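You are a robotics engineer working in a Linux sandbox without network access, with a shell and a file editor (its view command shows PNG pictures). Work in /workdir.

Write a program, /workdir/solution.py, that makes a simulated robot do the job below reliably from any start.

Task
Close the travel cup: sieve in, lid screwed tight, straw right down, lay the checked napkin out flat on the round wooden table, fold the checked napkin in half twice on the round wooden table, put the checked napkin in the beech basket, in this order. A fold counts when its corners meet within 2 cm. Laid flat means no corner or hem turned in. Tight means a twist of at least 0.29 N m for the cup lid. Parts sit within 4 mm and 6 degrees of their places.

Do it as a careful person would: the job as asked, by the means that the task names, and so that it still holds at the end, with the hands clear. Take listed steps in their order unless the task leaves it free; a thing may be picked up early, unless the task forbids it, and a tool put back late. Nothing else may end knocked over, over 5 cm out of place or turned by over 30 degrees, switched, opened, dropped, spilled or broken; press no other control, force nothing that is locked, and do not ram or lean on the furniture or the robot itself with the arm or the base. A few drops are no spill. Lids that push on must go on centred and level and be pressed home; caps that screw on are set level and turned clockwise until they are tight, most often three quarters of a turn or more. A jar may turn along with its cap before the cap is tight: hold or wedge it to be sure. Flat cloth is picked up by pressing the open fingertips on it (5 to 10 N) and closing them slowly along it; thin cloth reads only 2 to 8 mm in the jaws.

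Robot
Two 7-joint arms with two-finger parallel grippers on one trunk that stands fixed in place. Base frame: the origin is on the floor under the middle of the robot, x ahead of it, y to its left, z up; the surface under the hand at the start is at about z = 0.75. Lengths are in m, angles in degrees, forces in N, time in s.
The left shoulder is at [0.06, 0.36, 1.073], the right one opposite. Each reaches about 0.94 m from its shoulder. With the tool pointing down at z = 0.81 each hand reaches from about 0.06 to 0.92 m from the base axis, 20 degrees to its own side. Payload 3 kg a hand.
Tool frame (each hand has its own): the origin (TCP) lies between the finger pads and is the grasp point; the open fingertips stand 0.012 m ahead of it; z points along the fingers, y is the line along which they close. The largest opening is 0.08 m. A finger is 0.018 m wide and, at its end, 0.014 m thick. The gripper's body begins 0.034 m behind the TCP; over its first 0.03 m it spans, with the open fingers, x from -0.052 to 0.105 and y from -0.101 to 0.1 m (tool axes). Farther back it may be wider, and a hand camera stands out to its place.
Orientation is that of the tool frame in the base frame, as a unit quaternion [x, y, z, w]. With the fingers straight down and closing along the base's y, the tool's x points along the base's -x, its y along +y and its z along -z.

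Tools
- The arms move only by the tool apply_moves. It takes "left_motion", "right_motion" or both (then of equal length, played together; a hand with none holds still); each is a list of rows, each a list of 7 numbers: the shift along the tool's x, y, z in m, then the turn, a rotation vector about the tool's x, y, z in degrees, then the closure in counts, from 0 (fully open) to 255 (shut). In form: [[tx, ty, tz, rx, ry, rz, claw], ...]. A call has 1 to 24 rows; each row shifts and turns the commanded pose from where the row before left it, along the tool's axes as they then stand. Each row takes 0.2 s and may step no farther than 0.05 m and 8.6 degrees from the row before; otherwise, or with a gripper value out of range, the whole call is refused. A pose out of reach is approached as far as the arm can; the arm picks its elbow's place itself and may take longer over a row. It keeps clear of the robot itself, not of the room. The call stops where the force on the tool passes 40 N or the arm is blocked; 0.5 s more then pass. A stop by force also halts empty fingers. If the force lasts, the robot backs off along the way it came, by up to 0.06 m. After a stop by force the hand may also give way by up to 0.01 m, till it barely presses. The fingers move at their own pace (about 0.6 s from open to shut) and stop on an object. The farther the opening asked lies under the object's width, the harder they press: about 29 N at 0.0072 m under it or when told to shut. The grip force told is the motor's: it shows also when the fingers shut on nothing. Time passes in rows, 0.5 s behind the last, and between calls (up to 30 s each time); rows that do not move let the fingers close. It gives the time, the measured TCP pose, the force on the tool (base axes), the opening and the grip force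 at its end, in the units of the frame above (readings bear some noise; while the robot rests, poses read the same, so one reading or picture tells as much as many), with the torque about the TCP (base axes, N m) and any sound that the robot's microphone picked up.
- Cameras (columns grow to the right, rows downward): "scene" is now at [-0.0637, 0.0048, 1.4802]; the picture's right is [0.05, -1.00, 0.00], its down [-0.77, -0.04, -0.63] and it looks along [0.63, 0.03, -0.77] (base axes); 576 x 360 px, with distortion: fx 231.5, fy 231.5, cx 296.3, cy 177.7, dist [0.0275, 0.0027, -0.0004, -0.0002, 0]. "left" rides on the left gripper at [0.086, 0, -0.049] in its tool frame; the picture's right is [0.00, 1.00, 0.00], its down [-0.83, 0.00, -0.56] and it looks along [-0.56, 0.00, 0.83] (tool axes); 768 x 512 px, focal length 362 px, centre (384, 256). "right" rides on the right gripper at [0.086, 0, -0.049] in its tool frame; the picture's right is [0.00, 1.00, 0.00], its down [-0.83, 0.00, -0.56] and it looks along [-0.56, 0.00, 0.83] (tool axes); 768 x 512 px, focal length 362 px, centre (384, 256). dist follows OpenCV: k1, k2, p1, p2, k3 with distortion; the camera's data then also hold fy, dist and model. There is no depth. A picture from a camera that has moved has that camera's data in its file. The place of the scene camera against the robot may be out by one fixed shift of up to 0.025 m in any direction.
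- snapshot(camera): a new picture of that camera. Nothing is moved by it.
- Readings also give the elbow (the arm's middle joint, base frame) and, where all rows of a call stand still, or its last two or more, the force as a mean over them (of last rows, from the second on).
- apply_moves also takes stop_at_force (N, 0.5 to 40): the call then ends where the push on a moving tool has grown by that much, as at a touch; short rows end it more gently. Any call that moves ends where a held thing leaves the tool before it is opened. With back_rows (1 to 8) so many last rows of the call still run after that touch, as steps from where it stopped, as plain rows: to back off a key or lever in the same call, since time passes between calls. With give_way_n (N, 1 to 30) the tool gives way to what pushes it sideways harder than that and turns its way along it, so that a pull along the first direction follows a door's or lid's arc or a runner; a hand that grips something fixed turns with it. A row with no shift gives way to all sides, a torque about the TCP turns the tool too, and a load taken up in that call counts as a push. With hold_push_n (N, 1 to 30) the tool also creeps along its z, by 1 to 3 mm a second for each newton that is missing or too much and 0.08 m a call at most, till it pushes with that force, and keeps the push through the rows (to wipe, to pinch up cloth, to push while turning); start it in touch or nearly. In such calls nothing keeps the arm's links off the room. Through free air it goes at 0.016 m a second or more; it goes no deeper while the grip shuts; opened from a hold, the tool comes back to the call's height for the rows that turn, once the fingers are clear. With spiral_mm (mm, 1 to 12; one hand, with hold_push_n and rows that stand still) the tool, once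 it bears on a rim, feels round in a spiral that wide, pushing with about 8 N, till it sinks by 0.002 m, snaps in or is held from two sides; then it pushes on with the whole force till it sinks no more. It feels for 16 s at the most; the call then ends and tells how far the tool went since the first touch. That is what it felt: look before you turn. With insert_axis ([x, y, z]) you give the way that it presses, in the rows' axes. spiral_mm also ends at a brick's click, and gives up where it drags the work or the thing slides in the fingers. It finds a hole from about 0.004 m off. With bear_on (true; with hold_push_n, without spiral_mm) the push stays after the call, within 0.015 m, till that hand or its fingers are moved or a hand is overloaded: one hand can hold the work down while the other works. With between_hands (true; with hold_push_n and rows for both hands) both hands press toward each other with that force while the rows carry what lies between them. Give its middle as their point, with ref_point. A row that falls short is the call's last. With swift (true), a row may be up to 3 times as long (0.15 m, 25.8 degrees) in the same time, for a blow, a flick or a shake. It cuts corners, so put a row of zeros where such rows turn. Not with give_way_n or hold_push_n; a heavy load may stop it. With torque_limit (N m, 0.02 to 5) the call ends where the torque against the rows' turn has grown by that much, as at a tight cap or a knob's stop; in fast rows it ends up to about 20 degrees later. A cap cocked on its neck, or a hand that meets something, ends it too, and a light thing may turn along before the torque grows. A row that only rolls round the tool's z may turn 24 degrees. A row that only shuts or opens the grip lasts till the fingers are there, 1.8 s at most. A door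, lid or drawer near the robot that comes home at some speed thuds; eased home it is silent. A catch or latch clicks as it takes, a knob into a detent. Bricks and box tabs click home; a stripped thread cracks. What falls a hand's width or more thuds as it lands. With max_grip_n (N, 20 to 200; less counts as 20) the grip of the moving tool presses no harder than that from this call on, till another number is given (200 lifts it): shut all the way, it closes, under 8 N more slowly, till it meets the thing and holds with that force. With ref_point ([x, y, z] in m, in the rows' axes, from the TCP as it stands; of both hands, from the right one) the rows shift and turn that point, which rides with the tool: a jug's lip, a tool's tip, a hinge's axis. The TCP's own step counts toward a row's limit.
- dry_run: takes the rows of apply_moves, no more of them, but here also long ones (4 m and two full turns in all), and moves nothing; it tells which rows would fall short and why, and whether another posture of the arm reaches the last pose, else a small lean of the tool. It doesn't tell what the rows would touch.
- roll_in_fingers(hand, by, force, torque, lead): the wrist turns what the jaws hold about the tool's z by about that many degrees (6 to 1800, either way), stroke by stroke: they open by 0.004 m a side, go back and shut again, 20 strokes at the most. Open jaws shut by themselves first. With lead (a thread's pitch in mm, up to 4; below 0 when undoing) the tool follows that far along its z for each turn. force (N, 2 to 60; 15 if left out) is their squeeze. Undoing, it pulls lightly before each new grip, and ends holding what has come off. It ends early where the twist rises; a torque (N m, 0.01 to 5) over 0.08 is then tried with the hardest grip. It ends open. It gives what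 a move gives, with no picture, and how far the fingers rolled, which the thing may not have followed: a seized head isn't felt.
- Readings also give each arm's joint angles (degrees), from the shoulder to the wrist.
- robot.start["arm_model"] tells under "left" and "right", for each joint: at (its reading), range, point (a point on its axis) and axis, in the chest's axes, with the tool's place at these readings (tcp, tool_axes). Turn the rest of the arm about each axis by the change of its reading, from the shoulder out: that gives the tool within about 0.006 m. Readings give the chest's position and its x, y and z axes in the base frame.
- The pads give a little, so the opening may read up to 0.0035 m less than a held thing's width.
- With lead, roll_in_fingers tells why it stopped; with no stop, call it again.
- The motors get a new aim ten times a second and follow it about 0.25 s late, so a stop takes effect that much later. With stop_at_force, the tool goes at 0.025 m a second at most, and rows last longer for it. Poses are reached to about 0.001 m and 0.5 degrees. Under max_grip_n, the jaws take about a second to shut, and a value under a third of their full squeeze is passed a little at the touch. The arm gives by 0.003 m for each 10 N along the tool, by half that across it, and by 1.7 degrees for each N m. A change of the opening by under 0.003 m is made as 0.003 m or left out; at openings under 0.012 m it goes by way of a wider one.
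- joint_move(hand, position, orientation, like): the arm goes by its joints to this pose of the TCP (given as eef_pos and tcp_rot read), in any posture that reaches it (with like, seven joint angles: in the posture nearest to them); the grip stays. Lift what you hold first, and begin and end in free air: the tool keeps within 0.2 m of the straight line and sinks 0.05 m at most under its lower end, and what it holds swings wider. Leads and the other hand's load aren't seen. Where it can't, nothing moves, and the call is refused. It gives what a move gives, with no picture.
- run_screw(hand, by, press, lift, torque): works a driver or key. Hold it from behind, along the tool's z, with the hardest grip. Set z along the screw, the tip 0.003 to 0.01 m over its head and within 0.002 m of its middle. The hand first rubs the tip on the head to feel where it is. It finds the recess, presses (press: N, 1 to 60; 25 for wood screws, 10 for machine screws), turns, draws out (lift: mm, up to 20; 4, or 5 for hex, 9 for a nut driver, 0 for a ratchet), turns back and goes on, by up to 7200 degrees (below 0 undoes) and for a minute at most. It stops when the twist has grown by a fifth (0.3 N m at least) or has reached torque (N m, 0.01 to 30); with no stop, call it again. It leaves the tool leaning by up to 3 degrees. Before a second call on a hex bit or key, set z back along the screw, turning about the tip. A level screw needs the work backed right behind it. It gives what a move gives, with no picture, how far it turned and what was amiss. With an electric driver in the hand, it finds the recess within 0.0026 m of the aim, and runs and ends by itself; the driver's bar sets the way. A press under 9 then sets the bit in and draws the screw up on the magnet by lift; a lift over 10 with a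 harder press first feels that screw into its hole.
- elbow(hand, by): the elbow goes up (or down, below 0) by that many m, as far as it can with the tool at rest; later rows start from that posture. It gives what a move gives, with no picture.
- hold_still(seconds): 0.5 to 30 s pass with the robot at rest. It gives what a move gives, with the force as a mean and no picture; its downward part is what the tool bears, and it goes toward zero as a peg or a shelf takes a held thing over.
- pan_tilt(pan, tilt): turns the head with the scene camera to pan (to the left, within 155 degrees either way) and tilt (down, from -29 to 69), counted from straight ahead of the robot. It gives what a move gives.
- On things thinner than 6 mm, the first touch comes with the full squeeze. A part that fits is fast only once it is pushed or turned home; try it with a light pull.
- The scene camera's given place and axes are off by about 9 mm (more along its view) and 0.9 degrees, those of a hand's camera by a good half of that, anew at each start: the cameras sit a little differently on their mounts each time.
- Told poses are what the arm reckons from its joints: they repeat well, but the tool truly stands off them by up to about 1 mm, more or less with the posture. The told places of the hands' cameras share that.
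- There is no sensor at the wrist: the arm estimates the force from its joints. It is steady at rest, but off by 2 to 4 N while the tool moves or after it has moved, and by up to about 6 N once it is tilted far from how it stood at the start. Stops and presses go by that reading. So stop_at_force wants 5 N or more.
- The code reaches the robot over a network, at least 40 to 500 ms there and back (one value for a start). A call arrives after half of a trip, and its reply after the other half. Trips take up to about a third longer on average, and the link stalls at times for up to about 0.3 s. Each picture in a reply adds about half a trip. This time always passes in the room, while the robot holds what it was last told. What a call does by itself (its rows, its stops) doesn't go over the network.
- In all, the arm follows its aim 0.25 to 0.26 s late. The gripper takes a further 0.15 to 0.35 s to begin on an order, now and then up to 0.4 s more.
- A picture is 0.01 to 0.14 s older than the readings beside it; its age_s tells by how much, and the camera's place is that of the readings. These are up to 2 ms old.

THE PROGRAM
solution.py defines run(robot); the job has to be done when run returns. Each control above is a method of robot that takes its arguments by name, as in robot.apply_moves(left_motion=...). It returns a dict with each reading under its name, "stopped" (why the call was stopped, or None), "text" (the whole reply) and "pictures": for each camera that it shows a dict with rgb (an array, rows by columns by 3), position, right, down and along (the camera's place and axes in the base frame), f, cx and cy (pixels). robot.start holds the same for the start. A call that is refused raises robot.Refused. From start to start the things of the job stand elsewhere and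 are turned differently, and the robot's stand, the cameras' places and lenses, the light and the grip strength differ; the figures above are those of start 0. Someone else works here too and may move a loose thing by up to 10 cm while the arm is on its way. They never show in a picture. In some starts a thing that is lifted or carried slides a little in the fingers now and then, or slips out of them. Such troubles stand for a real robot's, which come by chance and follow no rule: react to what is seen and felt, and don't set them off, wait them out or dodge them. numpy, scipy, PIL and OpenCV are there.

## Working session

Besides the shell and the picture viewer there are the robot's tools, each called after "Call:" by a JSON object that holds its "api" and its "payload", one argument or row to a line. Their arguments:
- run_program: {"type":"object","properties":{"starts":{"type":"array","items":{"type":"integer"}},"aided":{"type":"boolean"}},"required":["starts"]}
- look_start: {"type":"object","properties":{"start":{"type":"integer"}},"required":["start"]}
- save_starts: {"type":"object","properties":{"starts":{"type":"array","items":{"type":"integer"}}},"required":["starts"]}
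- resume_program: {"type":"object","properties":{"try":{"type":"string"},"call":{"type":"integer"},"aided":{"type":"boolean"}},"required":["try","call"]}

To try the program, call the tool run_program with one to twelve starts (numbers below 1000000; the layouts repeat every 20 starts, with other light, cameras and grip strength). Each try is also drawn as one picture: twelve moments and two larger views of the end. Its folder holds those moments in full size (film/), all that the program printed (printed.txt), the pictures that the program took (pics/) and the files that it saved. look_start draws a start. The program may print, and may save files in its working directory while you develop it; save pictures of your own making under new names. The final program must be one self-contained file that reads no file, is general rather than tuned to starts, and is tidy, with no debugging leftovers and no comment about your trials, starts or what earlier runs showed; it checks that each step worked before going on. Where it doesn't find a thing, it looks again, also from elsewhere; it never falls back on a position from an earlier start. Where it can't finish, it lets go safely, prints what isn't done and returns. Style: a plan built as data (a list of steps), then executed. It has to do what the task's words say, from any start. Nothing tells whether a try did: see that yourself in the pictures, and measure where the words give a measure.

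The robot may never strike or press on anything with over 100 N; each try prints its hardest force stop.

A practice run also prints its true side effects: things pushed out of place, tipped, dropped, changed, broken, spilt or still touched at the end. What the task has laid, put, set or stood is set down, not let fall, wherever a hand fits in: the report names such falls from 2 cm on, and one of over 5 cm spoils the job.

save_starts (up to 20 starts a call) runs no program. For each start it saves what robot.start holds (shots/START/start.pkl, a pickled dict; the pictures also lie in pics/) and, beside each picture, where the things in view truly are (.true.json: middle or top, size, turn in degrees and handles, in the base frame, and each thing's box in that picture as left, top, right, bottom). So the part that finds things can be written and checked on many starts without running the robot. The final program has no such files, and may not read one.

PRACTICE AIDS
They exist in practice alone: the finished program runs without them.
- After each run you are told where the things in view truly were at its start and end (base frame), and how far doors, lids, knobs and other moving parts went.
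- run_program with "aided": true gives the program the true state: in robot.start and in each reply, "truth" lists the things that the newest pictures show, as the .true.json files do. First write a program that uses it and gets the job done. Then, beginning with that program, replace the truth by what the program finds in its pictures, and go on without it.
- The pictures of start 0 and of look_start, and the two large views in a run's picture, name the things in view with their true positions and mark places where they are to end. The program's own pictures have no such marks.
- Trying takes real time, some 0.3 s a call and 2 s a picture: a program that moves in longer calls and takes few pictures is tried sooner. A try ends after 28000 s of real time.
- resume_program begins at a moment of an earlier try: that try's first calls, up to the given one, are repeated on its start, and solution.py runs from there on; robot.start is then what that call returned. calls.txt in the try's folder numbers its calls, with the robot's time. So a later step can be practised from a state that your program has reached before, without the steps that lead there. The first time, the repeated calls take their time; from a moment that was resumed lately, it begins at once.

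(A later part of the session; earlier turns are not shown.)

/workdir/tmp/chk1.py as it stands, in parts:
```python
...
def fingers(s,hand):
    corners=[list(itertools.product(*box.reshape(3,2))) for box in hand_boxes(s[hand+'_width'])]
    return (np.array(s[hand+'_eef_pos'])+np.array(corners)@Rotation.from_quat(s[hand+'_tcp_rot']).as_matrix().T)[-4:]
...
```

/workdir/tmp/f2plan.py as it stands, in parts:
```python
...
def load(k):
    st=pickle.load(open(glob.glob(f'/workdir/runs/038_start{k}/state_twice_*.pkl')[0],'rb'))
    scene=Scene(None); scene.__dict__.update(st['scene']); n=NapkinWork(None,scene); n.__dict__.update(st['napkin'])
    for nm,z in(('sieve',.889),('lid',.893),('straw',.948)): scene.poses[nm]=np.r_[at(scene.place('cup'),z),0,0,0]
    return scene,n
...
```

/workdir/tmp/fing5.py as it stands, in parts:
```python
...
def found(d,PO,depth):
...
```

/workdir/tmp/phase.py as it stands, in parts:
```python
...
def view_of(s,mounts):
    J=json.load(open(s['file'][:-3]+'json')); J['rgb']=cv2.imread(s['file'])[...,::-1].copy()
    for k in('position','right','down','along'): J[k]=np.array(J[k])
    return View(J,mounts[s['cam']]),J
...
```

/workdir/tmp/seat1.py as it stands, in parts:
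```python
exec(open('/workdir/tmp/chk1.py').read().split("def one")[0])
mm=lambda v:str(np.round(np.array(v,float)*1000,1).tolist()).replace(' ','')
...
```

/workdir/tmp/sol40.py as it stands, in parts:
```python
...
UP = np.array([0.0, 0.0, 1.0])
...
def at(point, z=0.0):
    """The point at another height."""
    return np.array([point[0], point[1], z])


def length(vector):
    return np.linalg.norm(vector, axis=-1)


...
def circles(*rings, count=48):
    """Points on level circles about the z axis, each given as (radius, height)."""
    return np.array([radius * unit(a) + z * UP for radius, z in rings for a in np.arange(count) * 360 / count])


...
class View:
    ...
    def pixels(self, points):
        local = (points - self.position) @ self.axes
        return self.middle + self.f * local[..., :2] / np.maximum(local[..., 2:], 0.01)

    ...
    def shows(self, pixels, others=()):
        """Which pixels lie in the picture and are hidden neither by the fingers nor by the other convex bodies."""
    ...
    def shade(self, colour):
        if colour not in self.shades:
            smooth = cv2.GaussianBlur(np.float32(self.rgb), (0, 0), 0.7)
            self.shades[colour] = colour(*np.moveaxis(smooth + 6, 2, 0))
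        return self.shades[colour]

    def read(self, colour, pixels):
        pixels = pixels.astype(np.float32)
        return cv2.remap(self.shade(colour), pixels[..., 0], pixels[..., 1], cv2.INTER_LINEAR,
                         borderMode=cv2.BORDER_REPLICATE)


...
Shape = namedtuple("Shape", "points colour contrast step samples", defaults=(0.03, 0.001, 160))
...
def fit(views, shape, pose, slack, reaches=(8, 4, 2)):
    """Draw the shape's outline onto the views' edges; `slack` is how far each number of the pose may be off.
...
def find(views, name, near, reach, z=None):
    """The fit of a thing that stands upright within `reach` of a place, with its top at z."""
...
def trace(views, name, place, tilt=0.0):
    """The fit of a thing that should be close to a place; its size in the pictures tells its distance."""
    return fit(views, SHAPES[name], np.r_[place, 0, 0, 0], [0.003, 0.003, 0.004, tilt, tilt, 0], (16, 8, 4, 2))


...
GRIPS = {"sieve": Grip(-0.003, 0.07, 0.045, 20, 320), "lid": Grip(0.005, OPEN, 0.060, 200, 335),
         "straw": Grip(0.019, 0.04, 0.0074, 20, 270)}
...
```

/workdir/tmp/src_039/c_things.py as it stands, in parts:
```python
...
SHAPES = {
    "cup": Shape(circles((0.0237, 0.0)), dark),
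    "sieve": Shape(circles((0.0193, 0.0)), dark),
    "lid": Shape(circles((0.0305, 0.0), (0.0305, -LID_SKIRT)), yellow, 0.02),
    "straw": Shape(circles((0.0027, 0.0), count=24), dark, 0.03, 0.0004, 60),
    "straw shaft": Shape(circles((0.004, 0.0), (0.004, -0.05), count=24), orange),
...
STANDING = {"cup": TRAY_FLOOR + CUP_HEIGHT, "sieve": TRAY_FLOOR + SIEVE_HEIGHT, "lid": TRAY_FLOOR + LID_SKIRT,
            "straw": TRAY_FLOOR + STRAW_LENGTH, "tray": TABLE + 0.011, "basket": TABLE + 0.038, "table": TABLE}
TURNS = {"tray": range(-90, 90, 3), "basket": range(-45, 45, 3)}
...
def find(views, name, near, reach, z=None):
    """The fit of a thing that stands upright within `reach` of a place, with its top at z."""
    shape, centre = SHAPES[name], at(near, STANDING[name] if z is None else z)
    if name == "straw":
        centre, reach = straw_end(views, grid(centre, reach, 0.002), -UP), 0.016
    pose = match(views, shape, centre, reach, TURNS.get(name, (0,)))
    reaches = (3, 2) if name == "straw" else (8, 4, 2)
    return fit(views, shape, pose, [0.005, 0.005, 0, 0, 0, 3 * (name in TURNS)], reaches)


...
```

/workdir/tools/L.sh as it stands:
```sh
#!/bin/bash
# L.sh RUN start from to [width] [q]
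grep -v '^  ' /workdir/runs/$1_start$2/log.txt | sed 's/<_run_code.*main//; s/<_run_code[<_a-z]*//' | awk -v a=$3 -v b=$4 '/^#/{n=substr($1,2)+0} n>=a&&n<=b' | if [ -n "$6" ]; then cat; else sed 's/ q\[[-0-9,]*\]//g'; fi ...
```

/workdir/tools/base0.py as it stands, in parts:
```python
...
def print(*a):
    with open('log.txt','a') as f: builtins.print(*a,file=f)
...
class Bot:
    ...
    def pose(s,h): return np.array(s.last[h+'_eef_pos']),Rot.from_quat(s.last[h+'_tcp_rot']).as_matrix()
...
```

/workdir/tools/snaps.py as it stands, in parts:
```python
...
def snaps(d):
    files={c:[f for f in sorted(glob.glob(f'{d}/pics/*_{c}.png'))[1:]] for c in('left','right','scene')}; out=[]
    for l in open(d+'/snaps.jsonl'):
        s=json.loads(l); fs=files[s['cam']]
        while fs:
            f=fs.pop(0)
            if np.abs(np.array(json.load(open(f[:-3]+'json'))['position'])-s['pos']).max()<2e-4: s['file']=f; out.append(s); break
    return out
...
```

View /workdir/tmp/m.png

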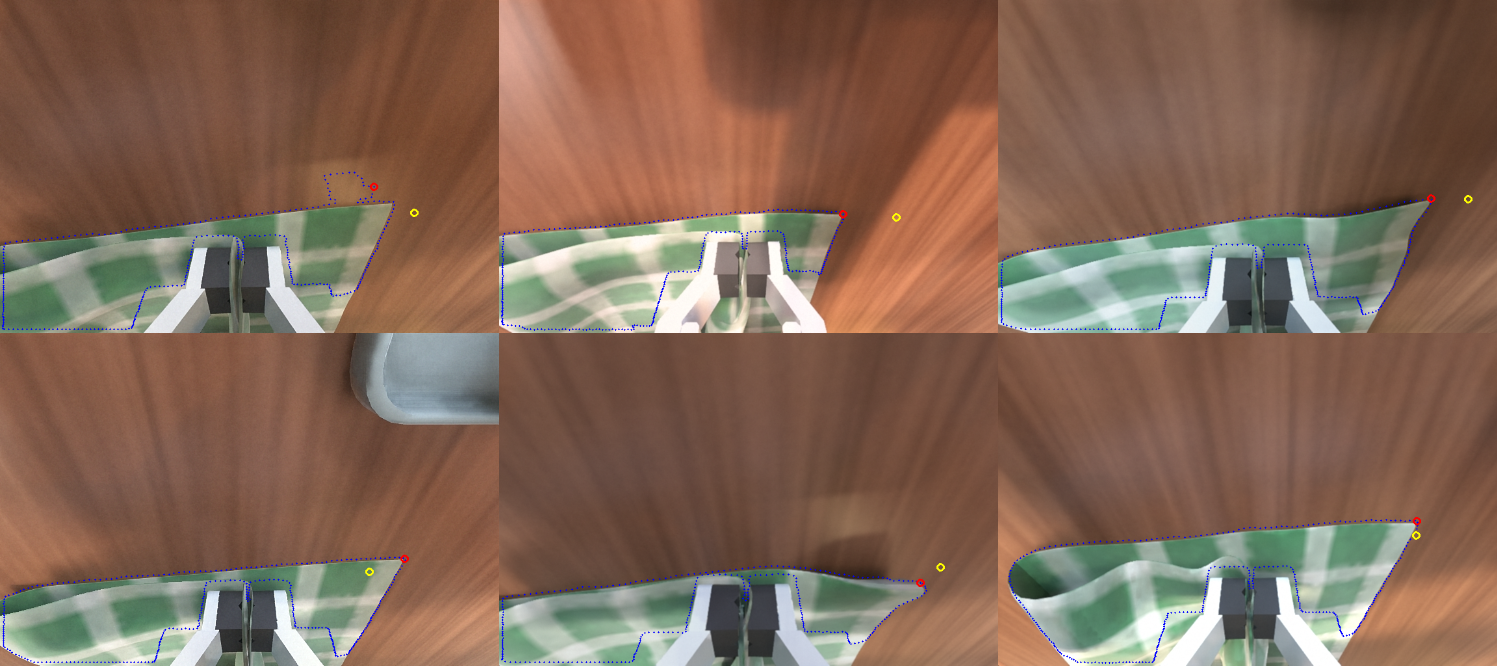

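```bash
cd /workdir; cat > tmp/base.py <<'E'
exec(open('/workdir/tmp/chk1.py').read().split("def o"+"ne")[0])
mm=lambda v:str(np.round(np.array(v,float)*1000,1).tolist()).replace(' ','')
E
sed -i "1c exec(open('/workdir/tmp/base.py').read())" tmp/seat2.py; python3 tmp/seat2.py
```

```text
[-0.0019  0.0038  0.0028  0.0069 -0.0026  0.0019]
[-0.0021  0.0034  0.0027  0.0058 -0.0024  0.0033]
[ 0.0015 -0.0001  0.0034 -0.0013 -0.0006  0.0029]
[ 0.0042 -0.0013 -0.0045  0.0024 -0.004   0.0142]
```

View /workdir/tmp/m.png

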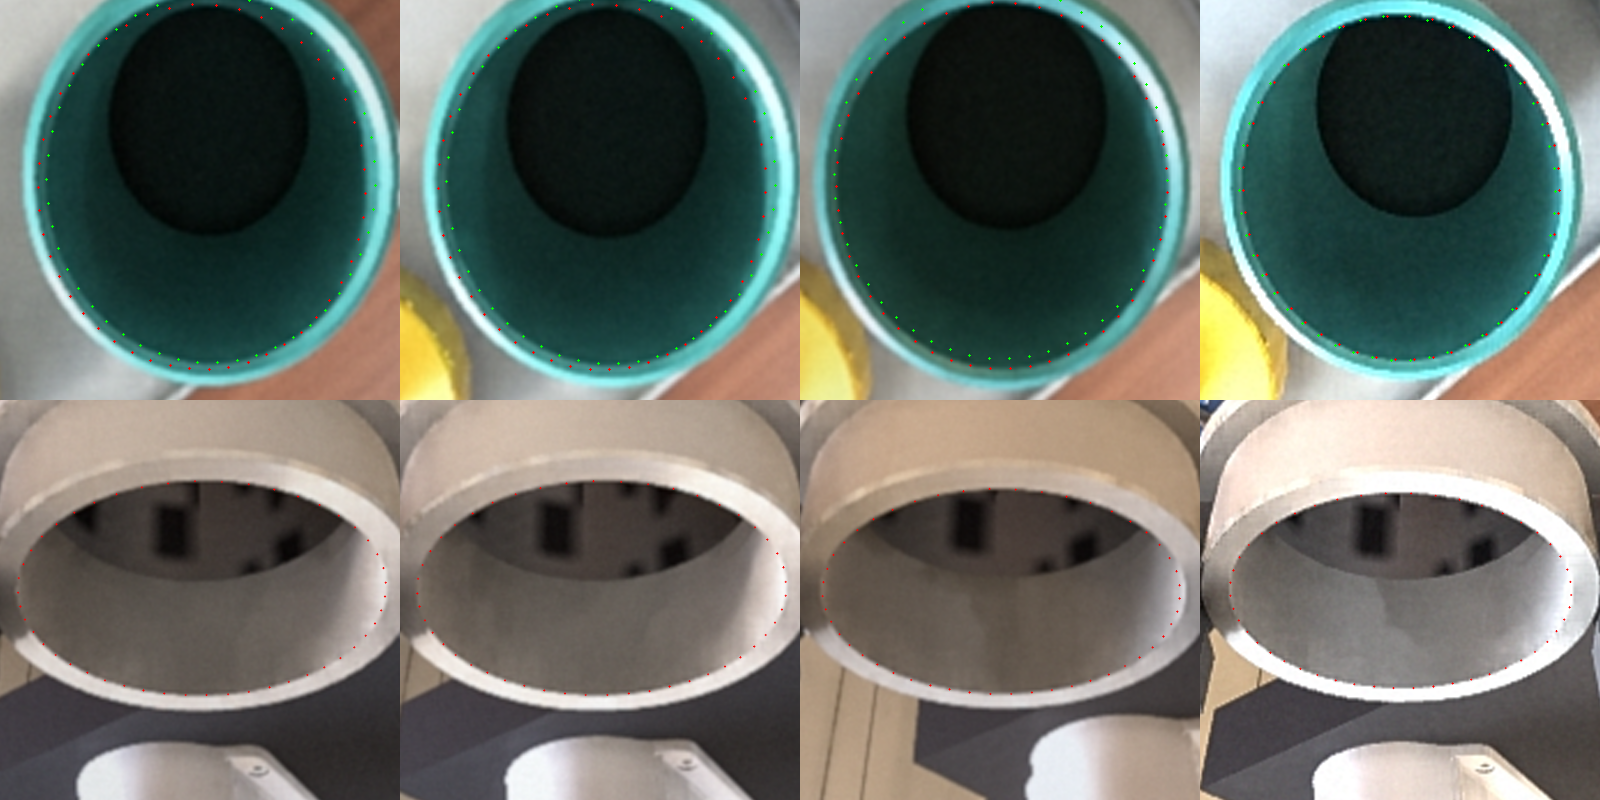

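```bash
cd /workdir; cat > tmp/seat3.py <<'E'
exec(open('/workdir/tmp/base.py').read())
def teal2(r,g,b): return (np.minimum(g,b)-r)/(r+g+b)
def cyan(r,g,b): return (g+b-2*r)/(r+g+b)/2
def one(d):
    out=[]
    S=snaps(d); f=sorted(glob.glob(d+'/state_sieve*'))
    if not f: return []
    st=pickle.load(open(f[0],'rb')); mounts=st['scene']['mounts']
    for s in S:
        if (s['tag']=='seat' or s['tag'].startswith('seat<')) and .04<s['right_width']<.05:
            v,J=view_of(s,mounts); v.fingers=list(fingers(s,'right'))
            th={x['name'].split()[-1]:np.array(x['centre']) for x in s['truth'] if 'centre' in x}
            if 'sieve' not in th or 'cup' not in th: continue
            tcp=np.array(s['right_eef_pos']); part,sup=trace([v],'sieve',tcp+GRIPS['sieve'].depth*UP,1.5)
            if sup[0]<.5: continue
            b=find([v],'cup',th['cup'],.03,.874); e=part[:2]-th['sieve'][:2]+th['cup'][:2]
            row=[np.r_[b.pose[:2]-e,b.support]]
            for col in (teal,cyan):
              for R0,R1,z1 in VAR:
                sh=Shape(circles((R0,0),(R1,z1)),col,.03)
                c=fit([v],sh,b.pose,[.003,.003,0,0,0,0],(6,4,2)); row.append(np.r_[c.pose[:2]-e,c.support])
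            out.append(row); break
    return out
VAR=[(.026,.026,-.1),(.0265,.0265,-.1),(.027,.027,-.1),(.0265,.028,-.015),(.0275,.0275,-.02)]
if __name__=='__main__':
    with Pool(2) as p: A=np.array(sum(p.map(one,sorted(sum([glob.glob(f'/workdir/runs/{r}_start*') for r in sys.argv[1:]],[]))),[]))
    print(A.shape)
    for i in range(A.shape[1]): print(i,'mean',mm(A[:,i,:2].mean(0)),'sd',mm(A[:,i,:2].std(0)),'max',mm(np.sort(length(A[:,i,:2]))[-4:]),'sup',A[:,i,2].mean().round(2),A[:,i,2].min().round(2))
E
python3 tmp/seat3.py 037 038 039 040
```

```text
(18, 11, 3)
0 mean [0.1,0.0] sd [0.4,0.8] max [1.2,1.6,1.8,1.9] sup 0.96 0.8
1 mean [0.2,0.9] sd [0.9,1.2] max [2.1,2.2,2.2,2.3] sup 0.7 0.56
2 mean [-0.0,0.0] sd [0.6,0.9] max [1.3,1.5,1.7,1.9] sup 0.79 0.55
3 mean [-0.0,-0.0] sd [0.4,0.5] max [0.7,0.8,0.9,1.5] sup 0.96 0.88
4 mean [-0.5,0.3] sd [0.5,0.5] max [1.1,1.3,1.3,1.3] sup 0.85 0.63
5 mean [-0.2,0.2] sd [0.5,0.4] max [0.8,0.9,1.0,1.1] sup 0.92 0.72
6 mean [0.1,0.7] sd [0.7,1.5] max [2.1,2.2,2.4,2.7] sup 0.71 0.6
7 mean [0.0,-0.2] sd [0.5,0.9] max [1.4,1.5,1.6,2.1] sup 0.8 0.53
8 mean [0.0,-0.1] sd [0.4,0.5] max [0.6,0.7,1.1,1.7] sup 0.96 0.88
9 mean [-0.5,0.2] sd [0.5,0.5] max [1.1,1.1,1.2,1.3] sup 0.89 0.77
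10 mean [-0.1,0.0] sd [0.4,0.4] max [0.8,0.8,0.9,1.2] sup 0.91 0.72
```

```bash
cd /workdir; sed -i 's/^VAR=.*/VAR=[(.027,.027,-.1),(.0272,.0272,-.02),(.0273,.0273,-.03),(.027,.0275,-.02),(.0275,.0275,-.03),(.027,.026,-.03),(.0275,.026,-.06)]/; s/for col in (teal,cyan)/for col in (teal,)/' tmp/seat3.py; python3 tmp/seat3.py 034 035 036 037 038 039 040
```

```text
"""
Traceback (most recent call last):
  File "/workdir/tmp/seat3.py", line 6, in one
    S=snaps(d); f=sorted(glob.glob(d+'/state_sieve*'))
  File "/workdir/tools/snaps.py", line 5, in snaps
    for l in open(d+'/snaps.jsonl'):
             ~~~~^^^^^^^^^^^^^^^^^^
FileNotFoundError: [Errno 2] No such file or directory: '/workdir/runs/034_start0/snaps.jsonl'
"""

The above exception was the direct cause of the following exception:

Traceback (most recent call last):
  File "/workdir/tmp/seat3.py", line 26, in <module>
    with Pool(2) as p: A=np.array(sum(p.map(one,sorted(sum([glob.glob(f'/workdir/runs/{r}_start*') for r in sys.argv[1:]],[]))),[]))
                                      ~~~~~^^^^^^^^^^^^^^^^^^^^^^^^^^^^^^^^^^^^^^^^^^^^^^^^^^^^^^^^^^^^^^^^^^^^^^^^^^^^^^^^^^^^
FileNotFoundError: [Errno 2] No such file or directory: '/workdir/runs/034_start0/snaps.jsonl'
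```

```bash
cd /workdir; python3 tmp/seat3.py 035 036 037 038 039 040 2>&1 | tail -12
```

```text
(18, 8, 3)
0 mean [0.1,0.0] sd [0.4,0.8] max [1.2,1.6,1.8,1.9] sup 0.96 0.8
1 mean [-0.0,-0.0] sd [0.4,0.5] max [0.7,0.8,0.9,1.5] sup 0.96 0.88
2 mean [-0.0,0.0] sd [0.4,0.4] max [0.7,0.7,0.8,1.4] sup 0.97 0.9
3 mean [-0.1,0.1] sd [0.4,0.4] max [0.7,0.7,0.7,1.3] sup 0.98 0.91
4 mean [-0.1,0.0] sd [0.4,0.5] max [0.7,0.8,0.9,1.5] sup 0.96 0.88
5 mean [-0.1,0.2] sd [0.5,0.4] max [0.8,0.9,1.0,1.1] sup 0.92 0.74
6 mean [0.0,-0.1] sd [0.4,0.5] max [0.7,0.8,0.9,1.5] sup 0.96 0.88
7 mean [-0.1,0.1] sd [0.4,0.4] max [0.8,0.9,1.0,1.1] sup 0.92 0.72
```

```bash
cd /workdir; for k in 0 1 10 15; do echo "-- $k"; tools/L.sh 039 $k 52 70 170 | grep "seat" | grep -v "pick\|PIC" | head -7; done; echo; tools/L.sh 040 15 52 62 170; grep -h "lower<seat" runs/0{39,40}_start*/log.txt | grep -v "w0.04" | sed 's/.*r\[[-0-9]*,[-0-9]*,\([0-9]*\)\].*/\1/' | sort | uniq -c | tr '\n' ' '
```

```text
-- 0
#52 t93 seat r[572,-97,1000] F[0,-1,-1] T0.0 w0.0603 g29 
#54 t95 seat r[612,-143,927] F[0,-1,0] T0.07 w0.0603 g29 
#55 t97 lower<seat r[612,-143,898] F[-1,-1,1] T0.16 w0.0603 g28 stopped in row 4 (right hand): the force on the tool changed by as much as was asked
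#56 t99 seat r[572,-97,1000] F[-1,-1,0] T0.0 w0.0598 g28 
#58 t101 seat r[611,-142,927] F[0,0,0] T0.06 w0.0598 g28 
#59 t103 lower<seat r[611,-141,891] F[-1,1,1] T0.05 w0.0598 g28 stopped in row 5 (right hand): the force on the tool changed by as much as was asked
#60 t104 release<seat r[611,-142,891] F[-1,0,0] T0.05 w0.0798 g0 
-- 1
#52 t98 seat r[572,-95,999] F[0,0,1] T0.09 w0.0601 g30 
#54 t100 seat r[612,-141,927] F[-1,0,0] T0.02 w0.0601 g30 
#55 t102 lower<seat r[612,-141,899] F[1,0,1] T0.05 w0.0601 g30 stopped in row 4 (right hand): the force on the tool changed by as much as was asked
#56 t105 seat r[573,-94,1000] F[1,2,1] T0.06 w0.0601 g30 
#58 t106 seat r[611,-140,927] F[2,0,2] T0.04 w0.0601 g30 
#59 t109 lower<seat r[612,-140,891] F[2,1,3] T0.02 w0.0601 g30 stopped in row 5 (right hand): the force on the tool changed by as much as was asked
#60 t110 release<seat r[612,-140,891] F[2,1,4] T0.01 w0.0799 g0 
-- 10
#52 t95 seat r[573,-95,1000] F[-1,1,0] T0.06 w0.0603 g33 
#54 t97 seat r[612,-140,927] F[-2,0,2] T0.01 w0.0603 g33 
#55 t99 lower<seat r[612,-140,899] F[0,1,3] T-0.07 w0.0603 g33 stopped in row 4 (right hand): the force on the tool changed by as much as was asked
#56 t101 seat r[573,-95,1000] F[0,-1,1] T0.13 w0.0603 g33 
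#58 t102 seat r[612,-138,926] F[-2,0,2] T0.12 w0.0603 g33 
#59 t104 lower<seat r[612,-138,899] F[-1,-1,2] T-0.11 w0.0603 g33 stopped in row 4 (right hand): the force on the tool changed by as much as was asked
#60 t107 seat r[573,-94,1000] F[-2,0,0] T-0.22 w0.0603 g33 
-- 15
#61 t125 seat r[583,-88,1000] F[0,0,0] T-0.18 w0.0601 g36 
#63 t127 seat r[612,-140,927] F[0,0,0] T0.01 w0.0601 g36 
#64 t129 lower<seat r[612,-140,899] F[1,2,1] T0.09 w0.0601 g36 stopped in row 4 (right hand): the force on the tool changed by as much as was asked
#65 t132 seat r[583,-88,999] F[0,1,0] T0.1 w0.0601 g36 
#67 t134 seat r[611,-139,926] F[2,-1,1] T0.12 w0.0601 g36 
#68 t136 lower<seat r[611,-138,899] F[1,0,0] T0.17 w0.0601 g36 stopped in row 4 (right hand): the force on the tool changed by as much as was asked
#69 t138 seat r[583,-88,1000] F[0,0,0] T-0.15 w0.0601 g36 

#52 t110 seat r[571,-96,1000] F[1,0,-1] T-0.04 w0.0601 g36 
#53 PIC right seat cup[611,-141,814] sieve[610,-141,869] straw[711,-56,849] lid[571,-95,995]
#54 t112 seat r[608,-141,926] F[2,2,0] T-0.09 w0.0601 g36 
#55 t115 lower<seat r[608,-141,898] F[1,1,1] T-0.08 w0.0601 g36 stopped in row 4 (right hand): the force on the tool changed by as much as was asked
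#56 t117 seat r[571,-96,1000] F[1,0,1] T0.08 w0.0601 g36 
#57 PIC right seat cup[610,-141,814] sieve[609,-141,869] straw[711,-56,849] lid[571,-96,995]
#58 t119 seat r[607,-140,926] F[0,0,0] T-0.06 w0.0601 g36 
#59 t122 lower<seat r[607,-140,900] F[1,1,0] T0.2 w0.0601 g36 stopped in row 4 (right hand): the force on the tool changed by as much as was asked
#60 t124 seat r[570,-95,1000] F[0,0,0] T0.01 w0.0601 g36 
#61 PIC right seat cup[610,-141,814] sieve[609,-141,869] straw[711,-56,849] lid[571,-95,996]t1
#62 t126 seat r[606,-142,926] F[1,0,0] T-0.01 w0.0601 g36 
     14 891       1 894       3 898       7 899       1 900       1 902 
```

```bash
cd /workdir; python3 - <<'E'
import re
p='src/c_things.py'; s=open(p).read()
s=s.replace('''    "sieve": Shape(circles((0.0193''','''    "cup wall": Shape(circles((0.0273, 0.0), (0.0273, -0.03)), teal),
    "sieve": Shape(circles((0.0193''')
s=s.replace('''    return fit(views, shape, pose, [0.005, 0.005, 0, 0, 0, 3 * (name in TURNS)], reaches)
''','''    found = fit(views, shape, pose, [0.005, 0.005, 0, 0, 0, 3 * (name in TURNS)], reaches)
    if name == "cup":  # the light shifts the mouth's dark edge; the outer wall is the truer mark
        return found._replace(pose=fit(views, SHAPES["cup wall"], found.pose, [0.003, 0.003, 0, 0, 0, 0], (6, 4, 2)).pose)
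    return found
''')
open(p,'w').write(s)
E
cat > tmp/surv1.py <<'E'
exec(open('/workdir/tmp/base.py').read())
def one(d):
    S=snaps(d); f=sorted(glob.glob(d+'/state_sieve*'))+sorted(glob.glob(d+'/state_flat*'))
    st=pickle.load(open(f[0],'rb')); mounts=st['scene']['mounts']; P=st['scene']['poses']
    R=[s for s in S if 'calibrated' in s['tag'] and s['cam']=='right'][:7]; views=[]
    for s in R: v,J=view_of(s,mounts); v.fingers=list(fingers(s,'right')); views.append(v)
    th={x['name'].split()[-1]:np.array(x['centre']) for s in R for x in s['truth'] if 'centre' in x}
    out=d[-11:]
    for name in STANDING:
        f=find(views,name,*((P['basket'][:3]+(-.05,.2,0),.5) if name in('basket','table') else (th['cup'],.2)))
        out+=f" {name}{f.support.max():.2f}"+(mm(f.pose[:2]-th[name][:2]) if name in ('cup',) else '')
    return out
if __name__=='__main__':
    with Pool(2) as p: print('\n'.join(p.map(one,sorted(sum([glob.glob(f'/workdir/runs/{r}_start*') for r in sys.argv[1:]],[])))))
E
python3 tmp/surv1.py 040
```

```text
/040_start0 cup1.00[-0.5,-0.5] sieve1.00 lid0.94 straw1.00 tray0.98 basket0.99 table0.99
/040_start1 cup1.00[-1.0,0.5] sieve1.00 lid0.95 straw0.85 tray0.97 basket0.98 table0.98
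040_start10 cup1.00[0.1,-0.6] sieve1.00 lid1.00 straw0.92 tray0.98 basket0.91 table0.98
040_start14 cup1.00[0.1,0.2] sieve1.00 lid1.00 straw1.00 tray0.97 basket0.96 table0.96
040_start15 cup1.00[-0.1,-0.1] sieve1.00 lid0.96 straw1.00 tray0.98 basket1.00 table0.95
/040_start2 cup1.00[-0.0,0.8] sieve1.00 lid0.96 straw0.63 tray0.99 basket0.94 table0.95
/040_start3 cup1.00[-0.4,-0.2] sieve1.00 lid0.99 straw1.00 tray0.99 basket0.98 table0.97
/040_start4 cup1.00[0.4,-0.1] sieve1.00 lid0.47 straw0.93 tray0.99 basket0.97 table0.97
/040_start5 cup1.00[-0.6,0.0] sieve1.00 lid0.97 straw0.62 tray0.99 basket1.00 table0.97
/040_start6 cup1.00[-0.4,0.0] sieve1.00 lid0.94 straw1.00 tray0.97 basket0.97 table1.00
/040_start8 cup1.00[-0.1,0.3] sieve1.00 lid0.94 straw1.00 tray0.98 basket0.96 table0.85
/040_start9 cup1.00[-0.5,-0.8] sieve1.00 lid0.99 straw1.00 tray0.97 basket0.91 table0.94
```

```bash
cd /workdir; cat > tmp/surv2.py <<'E'
exec(open('/workdir/tmp/base.py').read())
rows=[]
for d,name in (('040_start4','lid'),('040_start2','straw'),('040_start5','straw')):
    d='/workdir/runs/'+d; S=snaps(d); f=sorted(glob.glob(d+'/state_sieve*'))+sorted(glob.glob(d+'/state_flat*'))
    st=pickle.load(open(f[0],'rb')); mounts=st['scene']['mounts']
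    R=[s for s in S if 'calibrated' in s['tag'] and s['cam']=='right'][:7]; views=[]
    for s in R: v,J=view_of(s,mounts); v.fingers=list(fingers(s,'right')); views.append(v)
    th={x['name'].split()[-1]:np.array(x['centre']) for s in R for x in s['truth'] if 'centre' in x}
    f=find(views,name,th['cup'],.2); print(name,mm(f.pose[:2]-th[name][:2]),f.support.round(2))
    ims=[]
    for v in views:
        im=v.rgb[...,::-1].copy(); c=np.int32(v.pixels(at(th[name],STANDING[name]))); r=80 if name=='lid' else 25
        im=cv2.copyMakeBorder(im,500,500,500,500,0); a=im[max(c[1]+500-r,0):c[1]+500+r,max(c[0]+500-r,0):c[0]+500+r]
        ims.append(cv2.resize(a,(220,220)) if a.size else np.zeros((220,220,3),np.uint8))
    rows.append(np.hstack(ims))
    if name=='lid': 
        v=views[0]; rows.append(np.hstack([cv2.resize(np.uint8(np.clip(cv2.copyMakeBorder(v.shade(yellow),500,500,500,500,0)[(c:=np.int32(v.pixels(at(th[name],STANDING[name]))))[1]+420:c[1]+580,c[0]+420:c[0]+580]*500+60,0,255)),(220,220))[...,None].repeat(3,2) for v in views]))
cv2.imwrite('/workdir/tmp/m.png',np.vstack(rows))
E
python3 tmp/surv2.py
```

```text
lid [-21.1,2.1] [0.12 0.14 0.48 0.28 0.3  0.   0.  ]
straw [1.3,0.8] [0.   0.63 0.   0.   0.   0.   0.  ]
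straw [0.6,0.1] [0.   0.62 0.   0.57 0.   0.   0.  ]
```

View /workdir/tmp/m.png

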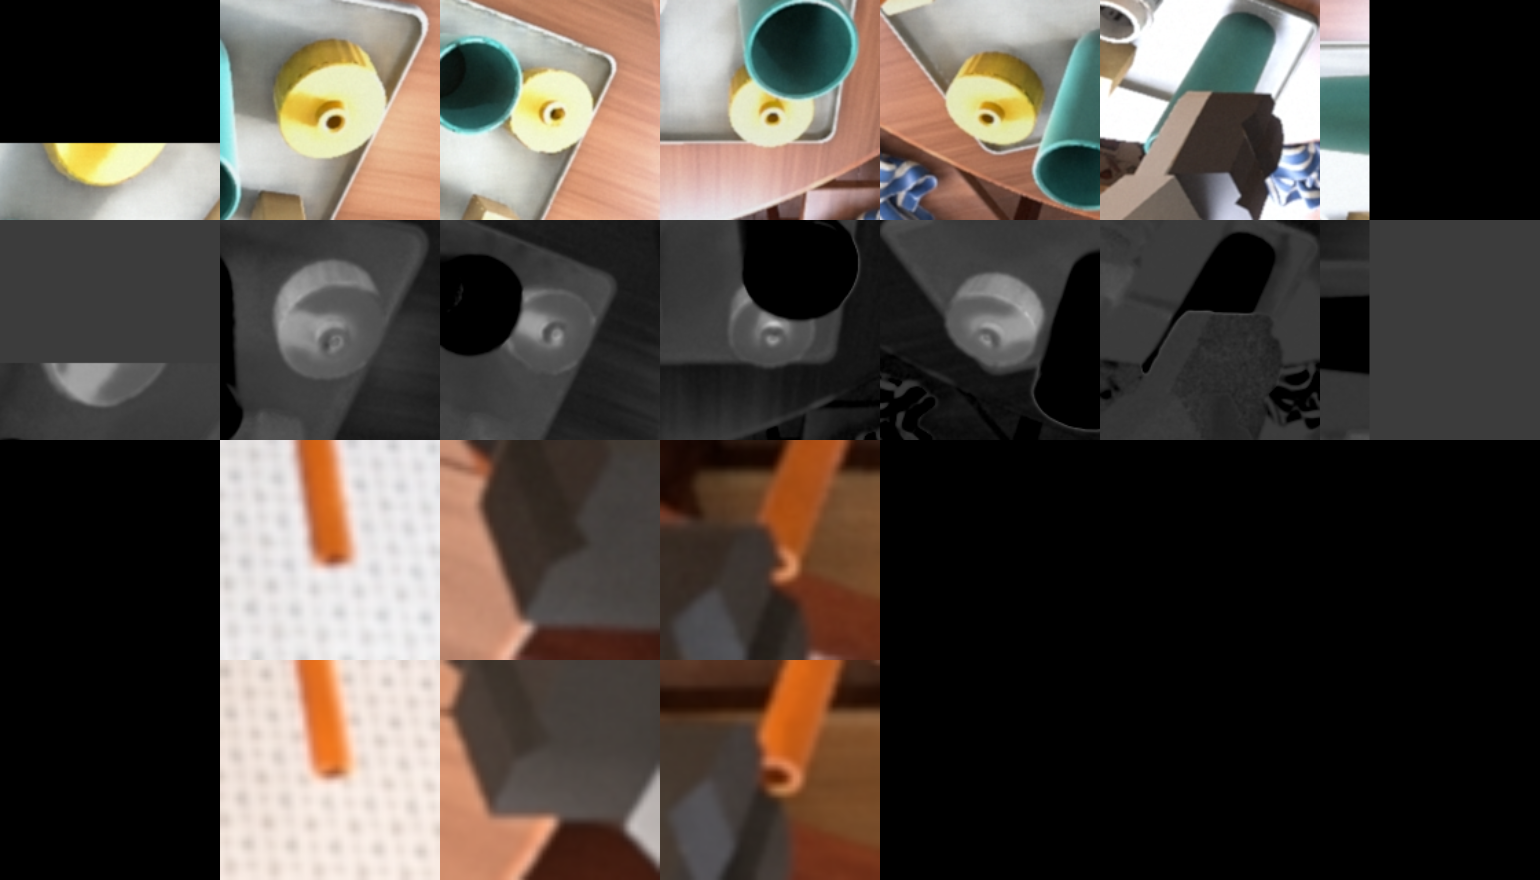

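```bash
cd /workdir; cat > tmp/lid5.py <<'E'
exec(open('/workdir/tmp/base.py').read())
y0=yellow
def mk(lo,hi,k): 
    def f(r,g,b):
        y=y0(r,g,b); c=np.clip(y,lo,hi); return c+k*(y-c)
    return f
VAR=[y0,mk(-.04,.12,.1),mk(-.02,.15,0),mk(-.04,.10,.15),mk(-1,.12,.1)]
def one(d):
    S=snaps(d); f=sorted(glob.glob(d+'/state_sieve*'))+sorted(glob.glob(d+'/state_flat*'))
    st=pickle.load(open(f[0],'rb')); mounts=st['scene']['mounts']
    def V(s): v,J=view_of(s,mounts); v.fingers=list(fingers(s,s['cam'])); return v
    R=[s for s in S if 'calibrated' in s['tag'] and s['cam']=='right'][:7]; views=[V(s) for s in R]
    TH=lambda R:{x['name'].split()[-1]:np.array(x['centre']) for s in R for x in s['truth'] if 'centre' in x}
    th=TH(R); out=[]; base=SHAPES['lid']
    def add(tag,fn,t):
        row=[]
        for c in VAR:
            SHAPES['lid']=base._replace(colour=c); f=fn(); row.append((length(f.pose[:2]-t[:2]),f.support.max()))
        out.append((tag,d[-11:],row))
    add('survey',lambda:find(views,'lid',th['cup'],.2),th['lid'])
    seen=Counter()
    for s in S:
        t=TH([s]).get('lid'); tag=s['tag'].split('<')[0]+'<'+(s['tag'].split('<')+[''])[1][:6]+s['cam'][0]
        if t is None or 'calib' in tag or 'look' in tag or s['cam']=='scene' or seen[tag]>=2: continue
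        v=V(s); top=at(t,t[2]+.01)
        if tag.startswith('seat'):
            if s['right_width']>.055: add(tag,lambda:trace([v],'lid',np.array(s['right_eef_pos'])+.005*UP,1.5),t); seen[tag]+=1
        elif tag[:5] in('hover','expec','is_se','is_li','straw') and v.shows(v.pixels(top+circles((.03,0)))).mean()>.5 and (t[2]>.8 or tag.startswith('hover')):
            add(tag,lambda:find([v],'lid',top+(.004,-.003,0),.03,top[2]) if s['cam']=='right' else trace([v],'lid',top),t); seen[tag]+=1
    SHAPES['lid']=base
    return out
if __name__=='__main__':
    with Pool(2) as p: A=sum(p.map(one,sorted(sum([glob.glob(f'/workdir/runs/{r}_start*') for r in sys.argv[1:]],[]))),[])
    for tag in sorted({a[0] for a in A}):
        M=np.array([a[2] for a in A if a[0]==tag]); print(tag,len(M),' | '.join(f"e{1000*np.median(M[:,i,0]):.1f}/{1000*M[:,i,0].max():.1f} s{np.median(M[:,i,1]):.2f}/{M[:,i,1].min():.2f}" for i in range(len(VAR))))
E
time python3 tmp/lid5.py 039 040
```

```text
expect<hold_cr 32 e1.4/2.8 s0.85/0.63 | e1.1/2.6 s0.93/0.70 | e1.1/2.5 s0.94/0.79 | e1.1/2.6 s0.93/0.68 | e1.2/2.8 s0.87/0.64
expect<insertr 14 e1.0/1.6 s0.91/0.77 | e0.8/1.3 s0.90/0.76 | e0.9/1.4 s0.91/0.81 | e0.8/1.3 s0.89/0.71 | e0.8/1.5 s0.87/0.72
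expect<pickr 1 e10.7/10.7 s0.27/0.27 | e11.9/11.9 s0.23/0.23 | e11.5/11.5 s0.22/0.22 | e11.9/11.9 s0.22/0.22 | e10.4/10.4 s0.25/0.25
hover<hold_cr 19 e1.1/2.3 s0.93/0.74 | e1.0/2.2 s0.96/0.80 | e0.9/2.0 s0.97/0.90 | e0.9/2.2 s0.95/0.74 | e1.1/2.3 s0.93/0.74
hover<pickr 36 e1.6/22.3 s0.98/0.24 | e1.3/4.9 s0.96/0.37 | e1.5/17.5 s0.98/0.21 | e1.2/2.6 s0.91/0.56 | e1.4/4.9 s0.95/0.37
is_lid_tight<_run_cr 16 e1.0/2.3 s0.88/0.73 | e1.1/2.2 s0.94/0.77 | e1.1/2.1 s0.95/0.82 | e1.1/2.1 s0.93/0.74 | e1.0/2.2 s0.88/0.69
is_seated<_run_cr 16 e1.0/1.9 s0.93/0.78 | e0.9/1.8 s0.98/0.82 | e0.9/1.6 s0.99/0.86 | e0.9/1.9 s0.97/0.79 | e1.0/1.9 s0.91/0.77
seat<_run_cr 24 e1.2/1.9 s0.97/0.49 | e1.1/1.9 s0.99/0.83 | e1.1/1.9 s0.98/0.75 | e1.1/1.9 s0.99/0.83 | e1.2/1.9 s0.96/0.49
straw_tip<aim_stl 30 e3.5/5.2 s1.00/0.89 | e2.8/3.9 s1.00/0.83 | e1.6/2.8 s1.00/0.82 | e3.3/4.3 s1.00/0.83 | e4.2/5.3 s1.00/0.89
straw_tip<aim_str 30 e1.0/2.1 s0.90/0.81 | e0.9/1.8 s0.84/0.76 | e0.9/1.8 s0.87/0.81 | e0.9/1.7 s0.81/0.69 | e0.9/1.7 s0.80/0.69
survey 24 e0.9/21.2 s0.96/0.40 | e0.7/2.0 s0.95/0.81 | e0.7/1.9 s0.96/0.82 | e0.7/2.1 s0.96/0.82 | e0.8/2.2 s0.95/0.85
real	0m34.814s
user	1m2.345s
sys	0m2.941s
```

```bash
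cd /workdir; python3 - <<'E'
s=open('tmp/lid5.py').read()
s=s.replace("VAR=[y0,mk(-.04,.12,.1),mk(-.02,.15,0),mk(-.04,.10,.15),mk(-1,.12,.1)]","""at_=lambda m,w,k:(lambda r,g,b:k*w*np.arctan((y0(r,g,b)-m)/w))
VAR=[mk(-.04,.10,.15),at_(.03,.06,1.3),at_(.05,.05,1.3),at_(.05,.08,1.2),at_(.03,.04,1.5),at_(.05,.03,2)]""")
s+="""
    for a in A:
        if a[0].startswith('hover<p') and min(x[1] for x in a[2])<.75: print(a[1],np.round(a[2],3).tolist())
"""
open('tmp/lid5.py','w').write(s)
E
python3 tmp/lid5.py 039 040
```

```text
expect<hold_cr 32 e1.1/2.6 s0.93/0.68 | e1.1/2.6 s0.93/0.66 | e1.1/2.5 s0.93/0.81 | e1.1/2.6 s0.92/0.75 | e1.0/2.5 s0.93/0.65 | e1.0/2.5 s0.93/0.76
expect<insertr 14 e0.8/1.3 s0.89/0.71 | e0.8/1.5 s0.87/0.69 | e0.7/1.4 s0.85/0.71 | e0.8/1.4 s0.89/0.72 | e0.9/1.9 s0.81/0.69 | e0.8/1.5 s0.81/0.68
expect<pickr 1 e11.9/11.9 s0.22/0.22 | e9.7/9.7 s0.25/0.25 | e11.7/11.7 s0.24/0.24 | e10.4/10.4 s0.25/0.25 | e11.9/11.9 s0.21/0.21 | e11.6/11.6 s0.21/0.21
hover<hold_cr 19 e0.9/2.2 s0.95/0.74 | e0.9/2.2 s0.94/0.74 | e0.9/2.1 s0.94/0.87 | e0.9/2.1 s0.96/0.85 | e1.0/2.2 s0.96/0.74 | e0.9/2.1 s0.94/0.86
hover<pickr 36 e1.2/2.6 s0.91/0.56 | e1.0/2.4 s0.88/0.69 | e1.1/2.4 s0.91/0.57 | e1.3/15.4 s0.95/0.16 | e0.9/2.2 s0.80/0.66 | e1.1/2.3 s0.88/0.60
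is_lid_tight<_run_cr 16 e1.1/2.1 s0.93/0.74 | e1.1/2.1 s0.95/0.73 | e1.0/2.1 s0.94/0.81 | e1.0/2.1 s0.92/0.79 | e1.0/2.1 s0.96/0.72 | e0.9/2.1 s0.93/0.81
is_seated<_run_cr 16 e0.9/1.9 s0.97/0.79 | e0.9/1.9 s0.97/0.82 | e0.9/1.8 s0.98/0.83 | e0.9/1.8 s0.99/0.82 | e0.9/1.9 s0.97/0.82 | e0.9/1.8 s0.98/0.84
seat<_run_cr 24 e1.1/1.9 s0.99/0.83 | e1.0/1.9 s0.99/0.79 | e1.2/1.9 s0.98/0.74 | e1.1/1.8 s0.99/0.77 | e1.1/1.9 s0.99/0.75 | e1.2/1.9 s0.98/0.75
straw_tip<aim_stl 30 e3.3/4.3 s1.00/0.83 | e3.2/4.3 s1.00/0.88 | e2.3/3.6 s1.00/0.81 | e2.4/3.6 s1.00/0.83 | e3.2/4.4 s1.00/0.89 | e2.3/3.6 s0.99/0.81
straw_tip<aim_str 30 e0.9/1.7 s0.81/0.69 | e0.9/1.8 s0.80/0.69 | e0.8/1.8 s0.80/0.70 | e0.9/1.8 s0.83/0.75 | e0.9/2.1 s0.76/0.70 | e0.9/1.8 s0.77/0.68
survey 24 e0.7/2.1 s0.96/0.82 | e0.7/1.9 s0.95/0.84 | e0.6/1.8 s0.96/0.82 | e0.7/1.9 s0.96/0.88 | e0.7/1.7 s0.92/0.79 | e0.6/1.7 s0.96/0.79
039_start15 [[0.002, 0.825], [0.002, 0.794], [0.001, 0.8], [0.001, 0.869], [0.002, 0.712], [0.001, 0.744]]
/039_start4 [[0.001, 0.838], [0.001, 0.781], [0.001, 0.712], [0.015, 0.162], [0.001, 0.756], [0.002, 0.719]]
/039_start8 [[0.001, 0.562], [0.001, 0.869], [0.001, 0.881], [0.001, 0.8], [0.001, 0.838], [0.001, 0.881]]
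/039_start8 [[0.001, 0.794], [0.001, 0.806], [0.001, 0.8], [0.001, 0.675], [0.001, 0.838], [0.0, 0.769]]
/040_start4 [[0.001, 0.706], [0.001, 0.731], [0.002, 0.575], [0.015, 0.181], [0.002, 0.675], [0.002, 0.6]]
/040_start4 [[0.0, 0.912], [0.001, 0.775], [0.001, 0.856], [0.005, 0.406], [0.001, 0.744], [0.001, 0.875]]
/040_start8 [[0.001, 0.719], [0.0, 0.694], [0.001, 0.775], [0.001, 0.806], [0.0, 0.662], [0.001, 0.738]]
```

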